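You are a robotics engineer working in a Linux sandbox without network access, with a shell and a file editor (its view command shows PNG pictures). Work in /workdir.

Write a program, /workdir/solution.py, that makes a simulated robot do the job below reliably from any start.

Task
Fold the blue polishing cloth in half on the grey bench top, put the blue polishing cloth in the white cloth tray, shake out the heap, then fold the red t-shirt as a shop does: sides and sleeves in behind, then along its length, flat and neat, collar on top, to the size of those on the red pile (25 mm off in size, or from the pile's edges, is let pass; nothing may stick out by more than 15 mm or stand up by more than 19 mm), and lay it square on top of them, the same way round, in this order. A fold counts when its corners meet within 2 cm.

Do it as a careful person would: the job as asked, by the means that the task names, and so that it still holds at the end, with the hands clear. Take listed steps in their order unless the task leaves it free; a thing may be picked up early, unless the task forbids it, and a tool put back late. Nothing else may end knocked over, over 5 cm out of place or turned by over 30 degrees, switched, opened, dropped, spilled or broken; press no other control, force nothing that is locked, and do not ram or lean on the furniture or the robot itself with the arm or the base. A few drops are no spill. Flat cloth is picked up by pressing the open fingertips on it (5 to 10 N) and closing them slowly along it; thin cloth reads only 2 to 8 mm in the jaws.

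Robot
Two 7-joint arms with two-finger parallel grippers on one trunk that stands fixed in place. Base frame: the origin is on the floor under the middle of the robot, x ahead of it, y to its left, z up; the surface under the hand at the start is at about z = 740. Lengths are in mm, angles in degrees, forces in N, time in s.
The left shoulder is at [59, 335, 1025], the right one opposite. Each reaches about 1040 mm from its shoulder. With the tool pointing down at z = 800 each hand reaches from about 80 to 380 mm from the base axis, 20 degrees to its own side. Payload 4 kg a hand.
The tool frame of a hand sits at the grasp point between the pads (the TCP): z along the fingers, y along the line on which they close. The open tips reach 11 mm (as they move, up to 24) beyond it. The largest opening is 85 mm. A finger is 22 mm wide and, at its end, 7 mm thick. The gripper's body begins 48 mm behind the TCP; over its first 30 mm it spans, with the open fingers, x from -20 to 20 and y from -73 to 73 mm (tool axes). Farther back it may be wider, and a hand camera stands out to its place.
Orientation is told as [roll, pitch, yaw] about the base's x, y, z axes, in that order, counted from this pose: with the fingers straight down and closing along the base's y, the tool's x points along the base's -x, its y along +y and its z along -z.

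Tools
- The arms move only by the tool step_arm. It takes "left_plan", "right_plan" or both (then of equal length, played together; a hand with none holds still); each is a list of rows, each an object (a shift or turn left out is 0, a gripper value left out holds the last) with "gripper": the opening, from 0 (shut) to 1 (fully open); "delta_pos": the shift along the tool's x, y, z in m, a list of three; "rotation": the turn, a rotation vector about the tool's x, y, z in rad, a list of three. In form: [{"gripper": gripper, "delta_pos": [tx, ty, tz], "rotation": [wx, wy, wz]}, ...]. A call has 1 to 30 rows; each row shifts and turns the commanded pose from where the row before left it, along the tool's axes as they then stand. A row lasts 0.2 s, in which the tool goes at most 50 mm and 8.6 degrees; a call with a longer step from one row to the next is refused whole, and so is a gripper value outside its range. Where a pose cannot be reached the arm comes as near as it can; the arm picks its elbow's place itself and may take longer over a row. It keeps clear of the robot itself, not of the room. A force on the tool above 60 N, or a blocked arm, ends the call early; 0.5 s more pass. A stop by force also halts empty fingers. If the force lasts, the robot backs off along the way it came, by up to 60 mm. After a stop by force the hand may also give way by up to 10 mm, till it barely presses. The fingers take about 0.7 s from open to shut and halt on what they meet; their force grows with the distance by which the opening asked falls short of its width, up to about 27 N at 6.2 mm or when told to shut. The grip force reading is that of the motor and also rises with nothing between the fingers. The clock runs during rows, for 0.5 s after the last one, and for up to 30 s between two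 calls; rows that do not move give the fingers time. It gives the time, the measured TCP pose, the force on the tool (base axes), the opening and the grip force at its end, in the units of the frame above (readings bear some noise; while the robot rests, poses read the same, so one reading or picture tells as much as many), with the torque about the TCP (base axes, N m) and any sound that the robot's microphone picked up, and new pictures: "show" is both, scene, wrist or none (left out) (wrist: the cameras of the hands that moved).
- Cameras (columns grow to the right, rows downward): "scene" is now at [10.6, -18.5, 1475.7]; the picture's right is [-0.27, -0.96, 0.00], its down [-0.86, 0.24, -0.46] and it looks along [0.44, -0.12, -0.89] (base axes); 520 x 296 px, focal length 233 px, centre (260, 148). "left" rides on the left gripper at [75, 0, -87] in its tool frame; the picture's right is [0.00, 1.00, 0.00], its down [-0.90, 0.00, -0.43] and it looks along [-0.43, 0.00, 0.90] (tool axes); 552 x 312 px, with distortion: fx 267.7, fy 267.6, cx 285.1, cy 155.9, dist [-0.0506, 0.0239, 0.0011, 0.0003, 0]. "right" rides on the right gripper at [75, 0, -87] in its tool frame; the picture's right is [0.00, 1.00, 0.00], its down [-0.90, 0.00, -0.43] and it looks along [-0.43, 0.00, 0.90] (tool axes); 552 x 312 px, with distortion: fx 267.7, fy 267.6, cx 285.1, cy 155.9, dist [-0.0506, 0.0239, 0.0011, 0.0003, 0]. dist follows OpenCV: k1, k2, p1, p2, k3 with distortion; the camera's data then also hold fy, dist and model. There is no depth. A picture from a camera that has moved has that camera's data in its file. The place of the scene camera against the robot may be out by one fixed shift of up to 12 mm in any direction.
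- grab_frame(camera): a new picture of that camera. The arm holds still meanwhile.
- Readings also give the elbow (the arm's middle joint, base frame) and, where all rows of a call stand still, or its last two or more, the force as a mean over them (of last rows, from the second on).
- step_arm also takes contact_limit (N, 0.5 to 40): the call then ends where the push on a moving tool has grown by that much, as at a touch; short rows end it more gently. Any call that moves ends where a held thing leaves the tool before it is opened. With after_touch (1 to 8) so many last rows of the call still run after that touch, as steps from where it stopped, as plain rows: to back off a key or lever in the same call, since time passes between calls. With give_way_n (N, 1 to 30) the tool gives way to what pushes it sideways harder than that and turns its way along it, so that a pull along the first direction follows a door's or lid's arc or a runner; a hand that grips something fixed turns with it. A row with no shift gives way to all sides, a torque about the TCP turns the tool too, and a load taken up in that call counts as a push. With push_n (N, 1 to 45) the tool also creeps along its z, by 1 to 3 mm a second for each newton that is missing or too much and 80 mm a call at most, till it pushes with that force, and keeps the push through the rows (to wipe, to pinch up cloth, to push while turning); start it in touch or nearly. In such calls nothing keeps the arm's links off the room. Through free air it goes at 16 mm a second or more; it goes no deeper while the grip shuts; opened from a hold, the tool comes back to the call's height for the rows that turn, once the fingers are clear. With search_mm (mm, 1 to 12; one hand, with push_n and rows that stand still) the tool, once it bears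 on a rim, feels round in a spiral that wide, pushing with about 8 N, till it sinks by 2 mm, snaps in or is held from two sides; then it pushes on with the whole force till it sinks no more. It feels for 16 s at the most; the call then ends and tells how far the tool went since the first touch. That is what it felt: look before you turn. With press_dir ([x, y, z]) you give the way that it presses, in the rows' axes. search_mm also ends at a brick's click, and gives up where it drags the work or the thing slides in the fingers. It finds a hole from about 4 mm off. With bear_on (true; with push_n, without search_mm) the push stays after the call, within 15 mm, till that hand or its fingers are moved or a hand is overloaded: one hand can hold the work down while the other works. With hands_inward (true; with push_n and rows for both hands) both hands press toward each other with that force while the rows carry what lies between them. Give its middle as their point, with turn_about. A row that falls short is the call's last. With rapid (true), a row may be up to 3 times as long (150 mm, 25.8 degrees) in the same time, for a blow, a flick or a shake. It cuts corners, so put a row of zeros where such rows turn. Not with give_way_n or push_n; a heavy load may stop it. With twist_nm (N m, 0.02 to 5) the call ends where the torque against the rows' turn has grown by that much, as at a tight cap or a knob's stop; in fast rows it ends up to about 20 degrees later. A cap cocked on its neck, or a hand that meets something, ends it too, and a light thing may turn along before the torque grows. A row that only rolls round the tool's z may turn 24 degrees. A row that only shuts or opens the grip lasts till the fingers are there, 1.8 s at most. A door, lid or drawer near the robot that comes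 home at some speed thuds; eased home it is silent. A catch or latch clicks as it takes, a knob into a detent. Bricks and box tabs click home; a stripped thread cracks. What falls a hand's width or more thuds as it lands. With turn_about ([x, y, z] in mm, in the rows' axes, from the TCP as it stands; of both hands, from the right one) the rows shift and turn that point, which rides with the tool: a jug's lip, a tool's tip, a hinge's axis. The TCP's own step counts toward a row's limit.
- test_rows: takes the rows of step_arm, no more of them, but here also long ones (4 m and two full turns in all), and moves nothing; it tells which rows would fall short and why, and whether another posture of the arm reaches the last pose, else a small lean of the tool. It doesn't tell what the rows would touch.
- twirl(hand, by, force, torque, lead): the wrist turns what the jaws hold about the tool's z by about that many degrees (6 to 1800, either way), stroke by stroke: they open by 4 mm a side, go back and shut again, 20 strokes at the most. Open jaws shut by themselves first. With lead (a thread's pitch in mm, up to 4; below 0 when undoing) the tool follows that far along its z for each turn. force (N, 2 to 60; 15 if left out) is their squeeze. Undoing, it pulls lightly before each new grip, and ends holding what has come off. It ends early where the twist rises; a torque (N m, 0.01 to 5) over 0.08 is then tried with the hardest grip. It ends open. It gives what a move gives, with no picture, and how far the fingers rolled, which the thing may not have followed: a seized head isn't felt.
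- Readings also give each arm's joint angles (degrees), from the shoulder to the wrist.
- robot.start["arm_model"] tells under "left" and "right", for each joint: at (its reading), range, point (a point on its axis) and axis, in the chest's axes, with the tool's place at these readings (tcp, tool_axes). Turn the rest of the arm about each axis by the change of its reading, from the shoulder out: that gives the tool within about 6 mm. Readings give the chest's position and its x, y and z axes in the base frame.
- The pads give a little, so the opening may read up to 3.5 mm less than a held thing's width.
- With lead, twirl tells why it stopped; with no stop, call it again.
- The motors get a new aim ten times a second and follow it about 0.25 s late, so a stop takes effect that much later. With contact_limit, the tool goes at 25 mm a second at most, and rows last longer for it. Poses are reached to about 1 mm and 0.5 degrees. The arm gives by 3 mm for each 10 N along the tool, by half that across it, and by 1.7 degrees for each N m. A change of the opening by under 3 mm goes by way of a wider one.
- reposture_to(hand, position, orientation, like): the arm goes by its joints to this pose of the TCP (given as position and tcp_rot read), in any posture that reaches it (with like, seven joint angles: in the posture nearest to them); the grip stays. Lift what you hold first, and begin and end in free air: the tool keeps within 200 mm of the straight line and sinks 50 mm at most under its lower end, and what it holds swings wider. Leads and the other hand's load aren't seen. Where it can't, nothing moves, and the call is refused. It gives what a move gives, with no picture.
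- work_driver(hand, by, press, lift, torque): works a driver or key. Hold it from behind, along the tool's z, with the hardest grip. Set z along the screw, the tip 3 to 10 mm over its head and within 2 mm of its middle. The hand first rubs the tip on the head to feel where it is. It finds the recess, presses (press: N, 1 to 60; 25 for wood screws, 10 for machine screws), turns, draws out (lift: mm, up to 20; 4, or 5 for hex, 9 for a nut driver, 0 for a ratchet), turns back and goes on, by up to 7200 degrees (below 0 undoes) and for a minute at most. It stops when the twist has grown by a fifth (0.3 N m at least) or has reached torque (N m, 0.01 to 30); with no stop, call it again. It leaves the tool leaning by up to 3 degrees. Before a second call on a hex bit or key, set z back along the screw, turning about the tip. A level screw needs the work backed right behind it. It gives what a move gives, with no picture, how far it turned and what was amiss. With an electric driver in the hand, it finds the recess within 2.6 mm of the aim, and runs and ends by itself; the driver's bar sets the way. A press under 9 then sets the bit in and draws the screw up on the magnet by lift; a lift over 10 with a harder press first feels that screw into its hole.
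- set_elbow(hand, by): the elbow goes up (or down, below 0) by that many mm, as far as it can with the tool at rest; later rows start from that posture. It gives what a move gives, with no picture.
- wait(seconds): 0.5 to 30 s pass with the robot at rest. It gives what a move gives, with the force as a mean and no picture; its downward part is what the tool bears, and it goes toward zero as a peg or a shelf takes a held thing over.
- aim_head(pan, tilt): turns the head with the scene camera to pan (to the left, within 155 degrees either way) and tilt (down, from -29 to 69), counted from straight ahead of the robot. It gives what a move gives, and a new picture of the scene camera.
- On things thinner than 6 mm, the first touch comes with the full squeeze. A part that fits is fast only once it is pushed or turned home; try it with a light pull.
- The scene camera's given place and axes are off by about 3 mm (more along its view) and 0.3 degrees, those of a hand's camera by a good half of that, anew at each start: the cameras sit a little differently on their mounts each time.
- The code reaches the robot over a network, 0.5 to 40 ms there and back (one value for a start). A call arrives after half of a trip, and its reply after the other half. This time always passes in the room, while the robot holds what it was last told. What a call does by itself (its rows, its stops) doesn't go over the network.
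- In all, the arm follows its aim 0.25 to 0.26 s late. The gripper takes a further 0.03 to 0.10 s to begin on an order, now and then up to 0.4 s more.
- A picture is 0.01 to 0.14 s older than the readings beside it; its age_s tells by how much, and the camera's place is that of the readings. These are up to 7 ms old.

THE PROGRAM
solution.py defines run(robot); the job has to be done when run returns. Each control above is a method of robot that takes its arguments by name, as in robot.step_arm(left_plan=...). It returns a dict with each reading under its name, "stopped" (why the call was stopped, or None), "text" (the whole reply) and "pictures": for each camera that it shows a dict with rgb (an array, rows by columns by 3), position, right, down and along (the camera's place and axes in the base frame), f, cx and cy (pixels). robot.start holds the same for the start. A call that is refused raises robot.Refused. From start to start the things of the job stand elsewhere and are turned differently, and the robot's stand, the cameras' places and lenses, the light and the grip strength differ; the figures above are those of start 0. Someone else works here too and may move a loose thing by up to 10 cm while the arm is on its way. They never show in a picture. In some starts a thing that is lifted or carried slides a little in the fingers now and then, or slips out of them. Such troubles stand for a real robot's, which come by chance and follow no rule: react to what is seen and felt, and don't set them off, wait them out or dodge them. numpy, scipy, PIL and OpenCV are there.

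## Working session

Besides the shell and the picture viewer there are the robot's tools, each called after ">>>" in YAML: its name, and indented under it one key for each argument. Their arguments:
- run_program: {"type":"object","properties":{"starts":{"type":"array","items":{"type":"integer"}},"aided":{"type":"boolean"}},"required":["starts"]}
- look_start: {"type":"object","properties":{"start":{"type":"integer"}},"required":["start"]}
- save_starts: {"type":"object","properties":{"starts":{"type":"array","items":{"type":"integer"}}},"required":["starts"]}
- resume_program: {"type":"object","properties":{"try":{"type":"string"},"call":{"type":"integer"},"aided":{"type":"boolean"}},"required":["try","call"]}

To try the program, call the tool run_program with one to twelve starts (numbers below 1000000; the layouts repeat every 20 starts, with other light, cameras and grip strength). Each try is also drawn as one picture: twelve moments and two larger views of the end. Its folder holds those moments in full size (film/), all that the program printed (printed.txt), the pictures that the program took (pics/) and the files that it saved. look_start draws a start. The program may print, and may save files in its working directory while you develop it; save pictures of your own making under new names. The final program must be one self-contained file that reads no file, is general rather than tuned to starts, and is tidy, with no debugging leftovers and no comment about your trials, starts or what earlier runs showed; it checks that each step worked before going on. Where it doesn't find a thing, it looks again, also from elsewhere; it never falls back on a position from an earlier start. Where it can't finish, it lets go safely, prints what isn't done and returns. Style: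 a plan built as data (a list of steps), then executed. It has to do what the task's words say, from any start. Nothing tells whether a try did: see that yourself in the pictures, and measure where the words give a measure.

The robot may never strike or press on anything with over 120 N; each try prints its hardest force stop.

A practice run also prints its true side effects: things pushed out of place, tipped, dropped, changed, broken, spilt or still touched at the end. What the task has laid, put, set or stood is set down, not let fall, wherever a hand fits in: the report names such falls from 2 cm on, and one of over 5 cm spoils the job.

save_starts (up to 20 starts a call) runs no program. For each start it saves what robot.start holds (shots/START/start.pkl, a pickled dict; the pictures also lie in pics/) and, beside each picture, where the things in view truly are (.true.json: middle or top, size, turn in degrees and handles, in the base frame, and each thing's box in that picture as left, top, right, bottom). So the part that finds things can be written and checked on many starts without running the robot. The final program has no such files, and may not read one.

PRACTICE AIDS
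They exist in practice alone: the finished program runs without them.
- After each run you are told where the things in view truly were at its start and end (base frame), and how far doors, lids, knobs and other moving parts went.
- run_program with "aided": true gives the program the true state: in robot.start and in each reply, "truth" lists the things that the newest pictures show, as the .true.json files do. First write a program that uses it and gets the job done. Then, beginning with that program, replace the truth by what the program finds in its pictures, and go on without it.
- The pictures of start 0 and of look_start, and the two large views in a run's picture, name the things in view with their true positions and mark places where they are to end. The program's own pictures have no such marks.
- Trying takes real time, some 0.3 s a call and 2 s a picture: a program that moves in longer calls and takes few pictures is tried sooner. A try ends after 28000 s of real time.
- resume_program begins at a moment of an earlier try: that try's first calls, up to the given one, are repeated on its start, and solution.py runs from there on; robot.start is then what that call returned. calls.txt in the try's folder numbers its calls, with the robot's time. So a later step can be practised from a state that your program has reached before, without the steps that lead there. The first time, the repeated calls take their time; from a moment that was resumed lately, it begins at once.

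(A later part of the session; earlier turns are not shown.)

```bash
cd /workdir && ls -la . src dev && wc -l src/*.py dev/*.py && cat src/a_head.py src/b_motion.py
```

```text
.:
total 80
drwxr-xr-x  8 agent agent  4096 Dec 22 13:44 .
drwxr-xr-x 22 root  root   4096 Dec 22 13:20 ..
drwxr-xr-x  2 agent agent  4096 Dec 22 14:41 dev
drwxr-xr-x  2 agent agent  4096 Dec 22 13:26 pics
drwxr-xr-x 36 agent agent  4096 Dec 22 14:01 runs
drwxr-xr-x 22 agent agent  4096 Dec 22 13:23 shots
-rw-r--r--  1 agent agent 47981 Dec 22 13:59 solution.py
drwxr-xr-x  2 agent agent  4096 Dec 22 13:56 src
drwxr-xr-x  3 agent agent  4096 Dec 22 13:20 start0

dev:
total 112
drwxr-xr-x 2 agent agent 4096 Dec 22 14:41 .
drwxr-xr-x 8 agent agent 4096 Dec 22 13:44 ..
-rw-r--r-- 1 agent agent 2067 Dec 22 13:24 base0.py
-rw-r--r-- 1 agent agent  641 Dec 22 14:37 bv.py
-rw-r--r-- 1 agent agent 3618 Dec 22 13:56 dbg.py
-rwxr-xr-x 1 agent agent  457 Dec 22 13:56 dry.sh
-rw-r--r-- 1 agent agent  560 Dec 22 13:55 dv.py
-rw-r--r-- 1 agent agent 1781 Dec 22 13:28 e2.py
-rw-r--r-- 1 agent agent 5320 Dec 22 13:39 e3.py
-rw-r--r-- 1 agent agent 4651 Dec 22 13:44 e4.py
-rw-r--r-- 1 agent agent  752 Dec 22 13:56 e5.py
-rw-r--r-- 1 agent agent 6591 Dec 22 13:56 fake.py
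-rw-r--r-- 1 agent agent  649 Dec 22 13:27 k1.py
-rw-r--r-- 1 agent agent 1805 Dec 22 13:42 k2.py
-rw-r--r-- 1 agent agent 6062 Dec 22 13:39 lib.py
-rw-r--r-- 1 agent agent  758 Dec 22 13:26 mont.py
-rw-r--r-- 1 agent agent  901 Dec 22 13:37 t1.py
-rw-r--r-- 1 agent agent  678 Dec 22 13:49 t2.py
-rw-r--r-- 1 agent agent  690 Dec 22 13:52 t3.py
-rw-r--r-- 1 agent agent  728 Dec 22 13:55 t4.py
-rw-r--r-- 1 agent agent  655 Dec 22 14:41 t5.py
-rw-r--r-- 1 agent agent 1233 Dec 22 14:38 tv.py
-rw-r--r-- 1 agent agent  770 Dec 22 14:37 views.py
-rw-r--r-- 1 agent agent 1504 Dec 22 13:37 vis.py

src:
total 72
drwxr-xr-x 2 agent agent  4096 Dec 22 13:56 .
drwxr-xr-x 8 agent agent  4096 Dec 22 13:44 ..
-rw-r--r-- 1 agent agent  2275 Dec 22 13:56 a_head.py
-rw-r--r-- 1 agent agent 15592 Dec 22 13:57 b_motion.py
-rw-r--r-- 1 agent agent  9303 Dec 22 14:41 c_vision.py
-rw-r--r-- 1 agent agent  4352 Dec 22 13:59 d_skills.py
-rw-r--r-- 1 agent agent  4377 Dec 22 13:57 e_job.py
-rw-r--r-- 1 agent agent  4481 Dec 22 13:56 f_cloth.py
-rw-r--r-- 1 agent agent  4726 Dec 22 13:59 g_shirt.py
   88 src/a_head.py
  325 src/b_motion.py
  189 src/c_vision.py
   90 src/d_skills.py
   96 src/e_job.py
   79 src/f_cloth.py
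   91 src/g_shirt.py
   44 dev/base0.py
   12 dev/bv.py
   69 dev/dbg.py
    9 dev/dv.py
   42 dev/e2.py
   99 dev/e3.py
   78 dev/e4.py
   19 dev/e5.py
   92 dev/fake.py
   11 dev/k1.py
   24 dev/k2.py
  116 dev/lib.py
   15 dev/mont.py
   16 dev/t1.py
   12 dev/t2.py
   15 dev/t3.py
   15 dev/t4.py
   10 dev/t5.py
   21 dev/tv.py
   15 dev/views.py
   30 dev/vis.py
 1722 total
import itertools
from collections import namedtuple

import cv2
import numpy as np
from scipy import ndimage, optimize
from scipy.spatial import cKDTree
from scipy.spatial.transform import Rotation as Rot

HANDS = ("left", "right")
SIDE = {"left": 1.0, "right": -1.0}
OTHER = {"left": "right", "right": "left"}
AHEAD, LEFT, UP = np.eye(3)
FINGERS_DOWN = np.diag([-1.0, 1.0, -1.0])
WIDE = 85.0

# The fixed furniture, in mm in the base frame.
BENCH_Z = 740.0
BENCH_NEAR, BENCH_FAR, BENCH_RIGHT, BENCH_LEFT = 208.0, 988.0, -830.0, 500.0
SHELF_X, SHELF_Z = 820.0, 1320.0


class Failed(Exception):
    """A step did not work."""


# ---------------------------------------------------------------- geometry

def vec(*v):
    return np.array(v, float)


def norm(v):
    return float(np.linalg.norm(v))


def unit(v):
    return np.asarray(v, float) / max(norm(v), 1e-9)


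def at(p, z=BENCH_Z):
    return vec(p[0], p[1], z)


def flat(v):
    return unit(at(v, 0.0))


def across(v):
    """The level direction a quarter turn to the left of v."""
    return vec(-v[1], v[0], 0.0)


def heading(v):
    return float(np.degrees(np.arctan2(v[1], v[0])))


def toward(angle):
    return vec(np.cos(np.radians(angle)), np.sin(np.radians(angle)), 0.0)


def wrap(angle, period=360.0):
    return (angle + period / 2) % period - period / 2


def turn(axis, angle):
    return Rot.from_rotvec(unit(axis) * np.radians(angle)).as_matrix()


def blend(R0, R1, s):
    return R0 @ Rot.from_rotvec(Rot.from_matrix(R0.T @ R1).as_rotvec() * s).as_matrix()


def aim(azimuth=0.0, tilt=0.0, spin=0.0):
    """Tool axes with the fingers leaning by tilt toward azimuth and closing across that way."""
    return Rot.from_euler("ZYZ", [azimuth, -tilt, 180 + spin], degrees=True).as_matrix() @ FINGERS_DOWN


def tip_reach(opening):
    """How far the fingertips stand beyond the TCP at this opening."""
    return 24.2 - 57.15 * (1 - np.sqrt(1 - ((opening / 2 - 6) / 57.15) ** 2))


def tips_at(p, R, opening=0.0):
    """The pose that has the fingertips centred over p and their lowest edge at its height."""
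    tcp = p - tip_reach(opening) * R[:, 2] + 7 * at(R[:, 0], 0) * np.clip(5 * R[2, 0], -1, 1)
    tcp[2] += 13 * abs(R[2, 0]) + (opening / 2 + 7) * abs(R[2, 1])
    return tcp, R, opening


# ---------------------------------------------------------------- arms

class Chain:
    """Kinematics of one arm."""

    UPPER, FORE, TOOL = 421.0, 314.5, 309.5
    RADII = np.array([55] * 6 + [48] * 4 + [50] * 4 + [42, 16, 32, 36], float)

    def __init__(self, start, hand):
        model = start["arm_model"][hand]
        chest = vec(*start["chest position"])
        self.side = SIDE[hand]
        self.q0 = np.radians(model["at"])
        self.low, self.high = np.radians(model["range"]).T
        self.points = np.array(model["point"]) + chest
        self.axes = np.array([unit(a) for a in model["axis"]])
        self.skew = np.array([np.cross(np.eye(3), a) for a in self.axes])
        self.tcp = np.array(model["tcp"]) + chest
        self.R = Rot.from_matrix(np.array(model["tool_axes"]).T).as_matrix()
        self.shoulder = at(self.points[0], self.points[1][2])

    def forward(self, q):
        d = (q - self.q0)[:, None, None]
        turns = np.eye(3) + np.sin(d) * self.skew + (1 - np.cos(d)) * (self.skew @ self.skew)
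        R, t = np.eye(3), np.zeros(3)
        points, axes = np.empty((7, 3)), np.empty((7, 3))
        for i in range(7):
            points[i], axes[i] = R @ self.points[i] + t, R @ self.axes[i]
            R = R @ turns[i]
            t = points[i] - R @ self.points[i]
        return R @ self.tcp + t, R @ self.R, points, axes

    def follow(self, q, p, R, rounds=5):
        """The joints after the least motion from q to the pose, and by how many mm it is missed."""
        for i in range(rounds + 1):
            p1, R1, points, axes = self.forward(q)
            D = R @ R1.T
            e = np.r_[(p - p1) / 300, (D[2, 1] - D[1, 2]) / 2, (D[0, 2] - D[2, 0]) / 2, (D[1, 0] - D[0, 1]) / 2]
            if norm(e) < 2e-3 or i == rounds:
                return q, 300 * norm(e)
            a, r = axes.T, (p1 - points).T / 300
            J = np.vstack([a[[1, 2, 0]] * r[[2, 0, 1]] - a[[2, 0, 1]] * r[[1, 2, 0]], a])
            for _ in range(2):
                wanted = q + J.T @ np.linalg.solve(J @ J.T + 1e-3 * np.eye(6), e)
                stuck = (wanted < q) & (q <= self.low) | (wanted > q) & (q >= self.high)
                if not stuck.any():
                    break
                J[:, stuck] = 0
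            q = np.clip(q + (wanted - q) / max(1, 2 * norm(wanted - q)), self.low, self.high)

    def elbow(self, span, swivel=0.0):
        """The upper arm for a wrist that is span from the shoulder, swung outward by swivel from on top."""
        d, axis = norm(span), unit(span)
        along = np.clip((d * d + self.UPPER ** 2 - self.FORE ** 2) / (2 * d), -self.UPPER, self.UPPER)
        out = np.cross(axis, unit(across(span + 0.6 * max(0, span[2]) * AHEAD)))
        out = unit(out if swivel == 0 else turn(axis, -self.side * swivel) @ out)
        return along * axis + np.sqrt(self.UPPER ** 2 - along ** 2) * out

    def postures(self, p, R):
        """Joint angles that reach the pose, for several places of the elbow."""
        span = p - self.TOOL * R[:, 2] - self.shoulder
        if not 240 < norm(span) < self.UPPER + self.FORE - 2:
            return []
        found = []
        for swivel in (-25, 1, 20, 40, 60, 80, 100):
            upper = self.elbow(span, swivel)
            z, fore = unit(upper), unit(span - upper)
            y = unit(np.cross(z, fore))
            a = Rot.from_matrix(np.c_[np.cross(y, z), y, z]).as_euler("ZYZ")
            wrist = np.c_[np.cross(y, fore), y, fore].T @ R @ np.diag([-1.0, -1.0, 1.0])
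            b = Rot.from_matrix(wrist).as_euler("ZYZ")
            for c in (b, b * (1, -1, 1) + (np.pi, 0, np.pi)):
                s = self.side
                q = wrap(vec(-s * a[0], a[1], s * a[2], np.arccos(z @ fore), s * c[0], c[1], s * c[2]), 2 * np.pi)
                q, miss = self.follow(q, p, R, 12)
                if miss < 2:
                    found.append(q)
        return found

    def spheres(self, q):
        """Centres of spheres (sized as in RADII) that cover the arm, the gripper and its camera."""
        p, R, points, _ = self.forward(q)
        elbow, wrist = points[3], p - self.TOOL * R[:, 2]
        tool = np.array([[0, 0, -309], [0, 0, -245], [0, 0, -185], [0, 0, -125], [0, 0, -65], [0, 0, -5],
                         [75, 0, -100], [55, 0, -170]], float)
        return np.vstack([np.linspace(self.shoulder, elbow, 6), np.linspace(elbow, wrist, 6)[1:-1], p + tool @ R.T])

    def strain(self, qs, balls):
        """How near a run of postures comes to the joints' ends, the furniture and the trunk."""
        room = np.degrees(np.minimum(qs - self.low, self.high - qs)).min(0)
        cost = (np.maximum(0, 1 - room / vec(20, 10, 20, 5, 20, 8, 20)) ** 2).sum() * 30
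        body = np.delete(balls, 15, 1)
        radii = np.delete(self.RADII, 15)
        cost += max(0, BENCH_Z + 45 - (body[:, :12, 2] - radii[:12]).min())
        cost += max(0, BENCH_Z + 15 - (body[:, 15:, 2] - radii[15:]).min())
        cost += max(0, (body[..., 0] + radii).max() - BENCH_FAR)
        cost += max(0, np.minimum(body[..., 0] + radii - SHELF_X + 20, body[..., 2] + radii - SHELF_Z).max())
        cost += max(0, 110 - (np.hypot(body[:, 2:, 0], body[:, 2:, 1]) - radii[2:]).min())
        return cost + np.abs(np.diff(qs, axis=0)).max(1).sum() * 0.6


def leg(speed=48.0, rows=1, **poses):
    """A straight piece of a path: per hand (position, axes, opening); speed is in mm a row."""
    return {"speed": speed, "rows": rows, "poses": poses}


def between(a, b, s):
    return a[0] + (b[0] - a[0]) * s, blend(a[1], b[1], s), a[2] + (b[2] - a[2]) * s


def degrees_apart(R0, R1):
    return np.degrees(np.arccos(np.clip((np.trace(R0.T @ R1) - 1) / 2, -1, 1)))


class Arms:
    """Moves both hands along paths of absolute poses. A gripper works as well turned by half a turn
    about its fingers; self.half says for each hand which way round it is used at present."""

    HALVES = (np.eye(3), np.diag([-1.0, -1.0, 1.0]))
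    JOINT_STEP = np.radians(9.5)

    def __init__(self, robot):
        self.robot = robot
        self.last = robot.start
        self.chain = {h: Chain(robot.start, h) for h in HANDS}
        self.half = {h: np.eye(3) for h in HANDS}
        self.pose = {}
        for h in HANDS:
            self.adopt(h)

    def opening(self, h):
        return self.last[h + "_opening"]

    def force(self, h):
        return vec(*self.last.get(h + "_mean force", self.last[h + "_wrist_force"]))

    def joints(self, h):
        return np.radians(self.last[h + "_joint angles"])

    def position(self, h):
        return vec(*self.last[h + "_position"])

    def axes(self, h):
        return Rot.from_euler("xyz", self.last[h + "_tcp_rot"], degrees=True).as_matrix() @ FINGERS_DOWN

    def tips(self, h):
        p, R, opening = self.pose[h]
        return p - tips_at(vec(0, 0, 0), R, opening)[0]

    def holds(self, h):
        return self.pose[h][2] == 0 and self.opening(h) > 0.8

    def adopt(self, h, opening=None):
        """Takes the measured pose as the commanded one, as the robot does after a stop."""
        if opening is None:
            shut = self.opening(h) < 12 or self.last[h + "_finger_force"] > 15
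            opening = 0.0 if shut else min(WIDE, self.opening(h))
        self.pose[h] = (self.position(h), self.axes(h) @ self.half[h], opening)

    def shifted(self, h, by=0.0, opening=None):
        p, R, w = self.pose[h]
        return p + by, R, w if opening is None else opening

    def reaching(self, h, p, azimuth=None, tilt=0.0, point=(0, 0, 24)):
        """Tool axes that lean along azimuth, as nearly by tilt as lets that point of the tool reach p."""
        chain = self.chain[h]
        azimuth = heading(p - chain.shoulder) if azimuth is None else azimuth

        def cost(t):
            R = aim(azimuth, t)
            wrist = p - R @ (vec(*point) + Chain.TOOL * UP)
            span = wrist - chain.shoulder
            d, bend = norm(span), np.degrees(np.arccos(0.999 * unit(span - chain.elbow(span)) @ R[:, 2]))
            return abs(t - tilt) + max(0, 0.7 * (d - 685), 5 * (d - 712), 5 * (275 - d), 3 * (bend - 102),
                                       5 * (190 - norm(wrist[:2])))

        return aim(azimuth, tilt if cost(tilt) == 0 else min(tilt + np.arange(-70, 71, 1.5), key=cost))

    def call(self, name, **arguments):
        reply = getattr(self.robot, name)(**arguments)
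        if "left_position" in reply:
            self.last = reply
        return reply

    @staticmethod
    def pieces(start, legs, most_turn=8.4):
        """For each leg: its first poses, its last poses and the number of rows that it needs."""
        for piece in legs:
            end = {**start, **piece["poses"]}
            need = max(max(norm(end[h][0] - start[h][0]) / piece["speed"],
                           degrees_apart(start[h][1], end[h][1]) / most_turn) for h in HANDS)
            yield start, end, max(piece["rows"], int(np.ceil(need - 1e-6)))
            start = end

    def rows(self, legs, rapid=False):
        """The poses row by row, slowed where a joint would have to turn too fast."""
        q = {h: self.joints(h) for h in HANDS}
        rows = []
        for start, end, n in self.pieces(dict(self.pose), legs, 25.0 if rapid else 8.4):
            grid = np.linspace(0, 1, 2 * n + 1)
            time = np.full(2 * n, 0.5)
            for h in HANDS:
                if start[h] is not end[h] and not rapid:
                    for i, s in enumerate(grid):
                        p, R, _ = between(start[h], end[h], s)
                        before, q[h] = q[h], self.chain[h].follow(q[h], p, R @ self.half[h])[0]
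                        if i:
                            time[i - 1] = max(time[i - 1], min(4, np.abs(q[h] - before).max() / self.JOINT_STEP))
            clock = np.r_[0, np.cumsum(time)]
            for t in np.linspace(0, clock[-1], int(np.ceil(clock[-1] - 1e-6)) + 1)[1:]:
                rows.append({h: between(start[h], end[h], np.interp(t, clock, grid)) for h in HANDS})
        return rows

    def go(self, *legs, **options):
        """Runs the legs. Returns the reason if the robot stopped on the way."""
        hands = [h for h in HANDS if any(h in piece["poses"] for piece in legs)]
        rows = self.rows(legs, options.get("rapid", False))
        for first in range(0, len(rows), 30):
            plans = {h + "_plan": [] for h in hands}
            for row in rows[first:first + 30]:
                for h in hands:
                    (p0, R0, _), (p1, R1, opening) = self.pose[h], row[h]
                    R0, R1 = R0 @ self.half[h], R1 @ self.half[h]
                    plans[h + "_plan"].append({"gripper": float(np.clip(opening / WIDE, 0, 1)),
                                               "delta_pos": (R0.T @ (p1 - p0) / 1000).tolist(),
                                               "rotation": Rot.from_matrix(R0.T @ R1).as_rotvec().tolist()})
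                    self.pose[h] = row[h]
            stopped = self.call("step_arm", **plans, **options)["stopped"]
            for h in HANDS:
                if stopped:
                    self.adopt(h)
                elif norm(self.position(h) - self.pose[h][0]) > 4 + 1.5 * norm(self.force(h)):
                    self.adopt(h, self.pose[h][2])
            if stopped:
                return stopped
        return None

    def move(self, *legs, **options):
        """Runs legs on which nothing should stop the robot."""
        stopped = self.go(*legs, **options)
        if stopped:
            raise Failed(f"the robot stopped ({stopped})")

    def options(self, h, legs, halves):
        """Ways for one arm to run the legs, as (cost, half turn, posture to begin in, spheres)."""
        chain, now = self.chain[h], self.joints(h)
        first = {**self.pose, **legs[0]["poses"]}
        coarse = [{**piece, "speed": max(70.0, piece["speed"]), "rows": 1} for piece in legs[1:]]
        rest, rapid = [], [False] * 12
        for piece, (a, b, n) in zip(coarse, self.pieces(first, coarse, 14.0)):
            rest += [between(a[h], b[h], s) for s in np.linspace(0, 1, n + 1)[1:]]
            rapid += [piece["speed"] > 70] * n

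        def trace(q, poses, half):
            qs, worst = [q], 0.0
            for p, R, _ in poses:
                if worst < 40:
                    q, miss = chain.follow(q, p, R @ half)
                    worst = max(worst, miss)
                qs.append(q)
            return qs, worst

        def option(half, q):
            if q is None:
                here = (self.pose[h][0], self.pose[h][1] @ self.half[h] @ half, 0.0)
                qs, miss = trace(now, [between(here, first[h], s) for s in np.linspace(0, 1, 13)[1:]] + rest, half)
            else:
                qs, miss = trace(q, rest, half)
                qs = list(np.linspace(now, q, 13))[:-1] + qs
            balls = np.array([chain.spheres(x) for x in qs[1:]])
            haste = np.degrees(np.abs(np.diff(qs, axis=0))[rapid].max(initial=0))
            cost = chain.strain(np.array(qs), balls) + 5 * max(0, miss - 2) + 2 * max(0, haste - 11)
            cost += 2 * qs[12][2] ** 2 + (0 if q is None else 4)
            return cost, half, q, balls

        if h not in legs[0]["poses"]:
            return [option(self.half[h], None)]
        found = [option(half, q) for half in halves for q in [None] + chain.postures(first[h][0], first[h][1] @ half)]
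        return sorted(found, key=lambda way: way[0])[:12]

    def choose(self, legs, halves=HALVES):
        """The cost of the best pair of ways for both arms, and that pair."""
        best = None
        for pair in itertools.product(*(self.options(h, legs, halves) for h in HANDS)):
            gaps = np.linalg.norm(pair[0][3][:, :, None] - pair[1][3][:, None], axis=-1)
            gap = (gaps - Chain.RADII[:, None] - Chain.RADII).min()
            cost = pair[0][0] + pair[1][0] + 30 * max(0, 1 - gap / 50) ** 2
            if best is None or cost < best[0]:
                best = cost, dict(zip(HANDS, pair))
        return best

    def begin(self, legs, halves=HALVES):
        """Runs the first leg, through free air, into postures from which all the others can follow."""
        cost, ways = self.choose(legs, halves)
        first = legs[0]["poses"]
        for h in first:
            p, R, opening = self.pose[h]
            self.pose[h], self.half[h] = (p, R @ self.half[h] @ ways[h][1], opening), ways[h][1]
        direct = {h: first[h] for h in first if ways[h][2] is None}
        waiting = [h for h in first if h not in direct and not self.reposture(h, first[h], ways[h][2])]
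        if direct:
            self.go(leg(**direct))
        for h in waiting:
            self.reposture(h, first[h], ways[h][2])
        if len(direct) < len(first) or not self.arrived(first, 4):
            self.go(legs[0])
        if not self.arrived(first, 15):
            raise Failed("a hand cannot get to its place")
        return cost

    def arrived(self, poses, within):
        return all(norm(self.position(h) - p) < within and degrees_apart(self.axes(h) @ self.half[h], R) < within / 2
                   for h, (p, R, _) in poses.items())

    def reposture(self, h, pose, q):
        angles = Rot.from_matrix(pose[1] @ self.half[h] @ FINGERS_DOWN).as_euler("xyz", degrees=True)
        try:
            self.call("reposture_to", hand=h, position=pose[0].tolist(), orientation=angles.tolist(),
                      like=np.degrees(q).tolist())
        except self.robot.Refused:
            return False
        self.adopt(h, self.pose[h][2])
        return True
```

```bash
cd /workdir && cat src/c_vision.py src/d_skills.py
```

```text
# ---------------------------------------------------------------- seeing

CELL = 2.0
GRID = np.stack(np.meshgrid(np.arange(BENCH_NEAR - 60, BENCH_FAR + 40, CELL),
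                            np.arange(BENCH_RIGHT, BENCH_LEFT + 40, CELL), [0.0], indexing="ij"), -1)[:, :, 0]
ON_BENCH = (GRID[..., 0] > BENCH_NEAR) & (GRID[..., 0] < BENCH_FAR) & (GRID[..., 1] < BENCH_LEFT)


def disc(radius):
    size = 2 * int(radius / CELL) + 1
    return cv2.getStructuringElement(cv2.MORPH_ELLIPSE, (size, size))


def opened(mask, radius):
    return cv2.morphologyEx(mask.astype(np.uint8), cv2.MORPH_OPEN, disc(radius)) > 0


def closed(mask, radius):
    return cv2.morphologyEx(mask.astype(np.uint8), cv2.MORPH_CLOSE, disc(radius)) > 0


def sample(field, points):
    """The values of a map of the bench at these points."""
    index = (np.asarray(points)[..., :2] - GRID[0, 0, :2]) / CELL
    return ndimage.map_coordinates(field, np.moveaxis(index, -1, 0), output=float, order=1, mode="nearest")


class Picture:
    """A camera picture with its colours told against the bench's grey and the robot masked out."""

    def __init__(self, data, arms, camera):
        self.position = vec(*data["position"])
        self.axes = np.array([data["right"], data["down"], data["along"]], float)
        self.focal = vec(data["f"], data.get("fy") or data["f"])
        self.centre = vec(data["cx"], data["cy"])
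        self.dist = np.zeros(5) if data.get("dist") is None else vec(*data["dist"])
        self.trust = 1.0 if camera in HANDS else 0.1
        rgb = np.asarray(data["rgb"], np.float32)
        self.clear = self.unhidden(rgb.shape[:2], arms, camera)
        pixels = self.project(GRID[::5, ::5] + BENCH_Z * UP)
        colours = self.warp(rgb, pixels)[(self.warp(self.clear, pixels) > 0) & ON_BENCH[::5, ::5]]
        greys = colours[colours.min(1) > np.maximum(50, 0.68 * colours.max(1))]
        self.colour = rgb / (np.median(greys, 0) if len(greys) > 10 else np.float32([128, 128, 118]))

    def project(self, points):
        local = (points - self.position) @ self.axes.T
        x, y = np.moveaxis(local[..., :2] / np.maximum(local[..., 2:], 1.0), -1, 0)
        k1, k2, p1, p2, k3 = self.dist
        r2 = np.minimum(x * x + y * y, 3.0)
        k = 1 + r2 * (k1 + r2 * (k2 + r2 * k3)) + 2 * p1 * np.clip(y, -2, 2) + 2 * p2 * np.clip(x, -2, 2)
        pixels = np.stack([x * k + p2 * r2, y * k + p1 * r2], -1) * self.focal + self.centre
        return np.clip(pixels, -9999, 9999).astype(np.float32)

    @staticmethod
    def warp(image, pixels):
        return cv2.remap(image, pixels, None, cv2.INTER_LINEAR)

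    def unhidden(self, size, arms, camera):
        """Per pixel 0 where the robot may be in the way, rising to 1 away from it and from the border."""
        free = np.pad(np.ones((size[0] - 2, size[1] - 2), np.uint8), 1)
        for h in HANDS:
            half = min(WIDE, arms.opening(h)) / 2
            for side in (1, -1):
                finger = [(x * across_x, side * y, z) for across_x in (1, -1) for x, y, z in (
                    (13, half - 3, tip_reach(2 * half) + 2), (13, half + 10, tip_reach(2 * half) + 2),
                    (15, half - 3, -30), (20, half + 34, -32), (24, 76, -75), (24, half - 3, -75))]
                points = arms.position(h) + np.array(finger) @ arms.axes(h).T
                if ((points - self.position) @ self.axes[2]).min() > 5:
                    hull = cv2.convexHull(self.project(points).astype(np.int32))
                    cv2.fillConvexPoly(free, hull, 0)
                    cv2.polylines(free, [hull], True, 0, 2 if h == camera else 8)
            for p, radius in zip(arms.chain[h].spheres(arms.joints(h)), Chain.RADII[:10 if h == camera else None]):
                depth = (p - self.position) @ self.axes[2]
                if depth > max(radius, 0.4 * norm(p - self.position)):
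                    reach = self.focal[0] * (radius + 22) * norm(p - self.position) / depth ** 2
                    cv2.circle(free, self.project(p).astype(int).tolist(), int(reach), 0, -1)
        return np.minimum(cv2.distanceTransform(free, cv2.DIST_L2, 3) / 8, 1) ** 2


class TopView:
    """Pictures joined into one map of the level at height z; the sharpest view of a place counts most."""

    def __init__(self, pictures, z):
        self.z = z
        points = GRID + z * UP
        total, weight = np.full(GRID.shape, 1e-14), np.full(GRID.shape[:2], 1e-14)
        for picture in pictures:
            pixels = picture.project(points)
            sharpness = picture.focal[0] * (picture.position[2] - z) / ((points - picture.position) ** 2).sum(-1)
            w = picture.trust * picture.warp(picture.clear, pixels) * sharpness ** 6
            total += w[..., None] * picture.warp(picture.colour, pixels)
            weight += w
        self.seen = weight > 1e-12
        self.colour = total / weight[..., None]
        r, g, b = np.moveaxis(self.colour, -1, 0)
        self.red = (r - g - np.maximum(0, g - b)) / (r + g + 0.1) > 0.15
        self.blue = (b - r) / (b + r + 0.1) > 0.17
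        self.light = self.colour.min(-1)

    def patches(self, mask, least_area):
        """The connected parts of a mask, largest first."""
        labels, _ = ndimage.label(opened(mask, 2))
        sizes = np.bincount(labels.ravel())[1:] * CELL ** 2
        return [Patch(labels == i + 1, self.z) for i in np.argsort(-sizes) if sizes[i] >= least_area]


class Patch:
    """A connected region of a top view, with its holes filled."""

    def __init__(self, mask, z):
        self.solid = mask
        self.mask = ndimage.binary_fill_holes(mask)
        self.cells = GRID[self.mask] + z * UP
        self.centre = self.cells.mean(0)
        self.area = len(self.cells) * CELL ** 2
        contour = max(cv2.findContours(self.mask.astype(np.uint8), cv2.RETR_EXTERNAL, cv2.CHAIN_APPROX_NONE)[0], key=len)
        self.edge = GRID[contour[:, 0, 1], contour[:, 0, 0]] + z * UP

    def farthest_from(self, p):
        return self.edge[np.argmax(np.linalg.norm((self.edge - p)[:, :2], axis=1))]

    def farthest_along(self, way):
        return self.edge[np.argmax(self.edge @ way)]

    def inside(self, tip, depth):
        """The point that far in from a tip of the outline."""
        near = self.cells[np.linalg.norm(self.cells - tip, axis=1) < 50]
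        return tip + depth * flat(near.mean(0) - tip)

    def box(self, way=AHEAD):
        """The rectangle along which most of the outline runs, its length taken on the axis nearest to way."""
        centre, _, angle = cv2.minAreaRect(self.edge[:, :2].astype(np.float32))
        way = toward(heading(way) + wrap(angle - heading(way), 90))
        first = Box(at(centre, self.centre[2]), way, np.ptp(self.edge @ way), np.ptp(self.edge @ across(way)))
        fit = optimize.least_squares(lambda v: first.changed(*v).outside(self.edge), np.zeros(5),
                                     loss="soft_l1", f_scale=2.0)
        return first.changed(*fit.x).changed(0, 0, 0, CELL, CELL)


class Box:
    """A level rectangle: its length runs along way, its width across it."""

    def __init__(self, centre, way, length, width):
        self.centre, self.way, self.length, self.width = centre, way, length, width

    def changed(self, x, y, angle, longer, wider):
        return Box(self.centre + vec(x, y, 0), toward(heading(self.way) + angle), self.length + longer, self.width + wider)

    def point(self, along, left):
        return self.centre + along * self.way + left * across(self.way)

    def local(self, points):
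        return (points - self.centre) @ np.c_[self.way, across(self.way)]

    def outside(self, points):
        """How far points lie beyond the rectangle; below 0 inside it."""
        return (np.abs(self.local(points)) - vec(self.length, self.width) / 2).max(-1)


# The upper outline of the t-shirt: mm from its middle line, and mm below the collar's corners.
YOKE = np.array([[0, 23], [25, 21], [48, 13], [68, 0], [86, 12], [140, 31], [210, 58], [360, 150]], float)


def yoke_drop(side):
    return np.interp(np.abs(side), *YOKE.T)


def find_neck(patch, reach=190.0):
    """Where the outline is most like a neck between two shoulders: its mean error in mm, and a frame
    with its centre between the collar's corners and its way pointing out of the neck."""
    depth = CELL * (ndimage.distance_transform_edt(patch.mask) - ndimage.distance_transform_edt(~patch.mask))
    side = np.r_[np.arange(-reach, reach + 1, 10), np.arange(-75, 76, 10)]
    drop = yoke_drop(side)

    def errors(x, y, angle):
        c, s = np.cos(np.radians(angle)), np.sin(np.radians(angle))
        return sample(depth, np.stack([x - drop * c - side * s, y - drop * s + side * c], -1))

    fits = []
    for angle in range(0, 360, 6):
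        centres = patch.edge[::2] + YOKE[0, 1] * toward(angle)
        error = np.abs(errors(centres[:, :1], centres[:, 1:2], angle)).mean(1)
        error[sample(depth, centres - 90 * toward(angle)) < 30] = np.inf
        fits.append((error.min(), *centres[error.argmin(), :2], angle))
    fits = [optimize.least_squares(lambda v: errors(*v), fit[1:], loss="soft_l1", f_scale=2.0) for fit in sorted(fits)[:4]]
    best = min(fits, key=lambda fit: fit.cost)
    return np.abs(best.fun).mean(), Box(at(best.x), toward(best.x[2]), 0.0, 0.0)


# ---------------------------------------------------------------- handling

CAMERA_PLACE = vec(75, 0, -87)
CAMERA_AIM = 15.0
Grip = namedtuple("Grip", "p R opening slide", defaults=(0.0,))


class Hands(Arms):
    """Looking, and taking up, laying and letting go of cloth."""

    def snap(self, *cameras):
        return [Picture(self.call("grab_frame", camera=c)["pictures"][c], self, c) for c in cameras]

    def view_pose(self, h, p, distance, azimuth=None, slant=0.0):
        """The pose that has p in the middle of what the hand's camera sees past the fingers."""
        point = CAMERA_PLACE + distance * (turn(LEFT, -CAMERA_AIM) @ UP)
        R = self.reaching(h, p, azimuth, CAMERA_AIM + slant, point)
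        return p - R @ point, R, WIDE

    def look(self, **poses):
        self.begin([leg(**poses)], self.HALVES[:1])
        return self.snap(*poses)

    def gripping(self, h, p, closing, tilt=0.0):
        """Tool axes at p whose fingers close along a given level line."""
        out = heading(p - self.chain[h].shoulder)
        return self.reaching(h, p, out + wrap(heading(closing) + 90 - out, 180), tilt)

    def leaning(self, h, points):
        """The tilt that keeps a hand's wrist from under the other arm when they work at these points."""
        line = np.linspace(self.chain[OTHER[h]].shoulder, points[OTHER[h]], 20)
        return float(np.interp(np.linalg.norm((line - points[h])[:, :2], axis=1).min(), (80, 300), (48, 0)))

    def holding(self, h, p, tilt, azimuth=None):
        return tips_at(p, self.reaching(h, p, azimuth, tilt))

    @staticmethod
    def approach(grips):
        return [leg(**{h: tips_at(g.p + 70 * UP - 80 * g.R[:, 2], g.R, WIDE) for h, g in grips.items()}),
                leg(35, **{h: tips_at(g.p + 14 * UP, g.R, g.opening) for h, g in grips.items()}),
                leg(7, **{h: tips_at(g.p, g.R, g.opening) for h, g in grips.items()})]

    def pinch(self, grips, then, unmoved=None, force=7.0):
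        """Presses the open fingertips on cloth and shuts them along it. The legs in then are to follow."""
        legs = self.approach(grips)
        self.begin(legs + then)
        if unmoved and not unmoved(self.snap(*grips), [g.p for g in grips.values()]):
            raise Failed("the cloth is no longer where it was seen")
        self.move(*legs[1:])
        for _ in range(6):
            lack = {h: force - self.force(h)[2] for h in grips}
            if max(map(abs, lack.values())) < 2:
                break
            self.move(leg(**{h: self.shifted(h, -np.clip(0.6 * lack[h], -6, 4) * UP) for h in grips}))
        steps = np.linspace(1, 0, int(min(g.opening for g in grips.values()) / 6) + 1)[1:]
        legs = [leg(**{h: self.shifted(h, (tip_reach(g.opening) - tip_reach(g.opening * s)) * g.R[:, 2]
                                       + (1 - s) * (g.slide + 0.2 * UP), g.opening * s) for h, g in grips.items()})
                for s in steps]
        self.move(*legs, legs[-1])
        self.expect_held(grips)

    def expect_held(self, hands):
        for h in hands:
            if not self.holds(h):
                raise Failed(f"the {h} hand holds nothing")

    def carry(self, *legs, **options):
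        self.move(*legs, **options)
        self.expect_held(legs[0]["poses"])

    def release(self, ways, opening=30.0):
        """Opens the hands and draws each off the cloth along its way."""
        poses = {h: (self.tips(h), self.pose[h][1]) for h in ways}

        def away(distance, height):
            return {h: tips_at(p + distance * ways[h] + height * UP, R, opening) for h, (p, R) in poses.items()}

        self.go(leg(rows=2, **away(0, 0.5)), leg(12, **away(20, 12)), leg(25, **away(25, 55)), leg(**away(25, 150)))

    def let_go(self):
        """Sets down whatever is held and takes the hands clear."""
        for _ in range(3):
            full = [h for h in HANDS if self.holds(h) and self.tips(h)[2] > BENCH_Z + 70]
            places = {h: np.clip(self.tips(h), (380, -250, 0), (720, 400, BENCH_Z + 60)) for h in full}
            if not full or not self.go(leg(**{h: self.holding(h, p, 10) for h, p in places.items()})):
                break
        self.go(leg(rows=3, **{h: self.shifted(h, UP, 50.0) for h in HANDS}))
        self.go(leg(**{h: self.shifted(h, max(1, BENCH_Z + 200 - self.pose[h][0][2]) * UP) for h in HANDS}))
```

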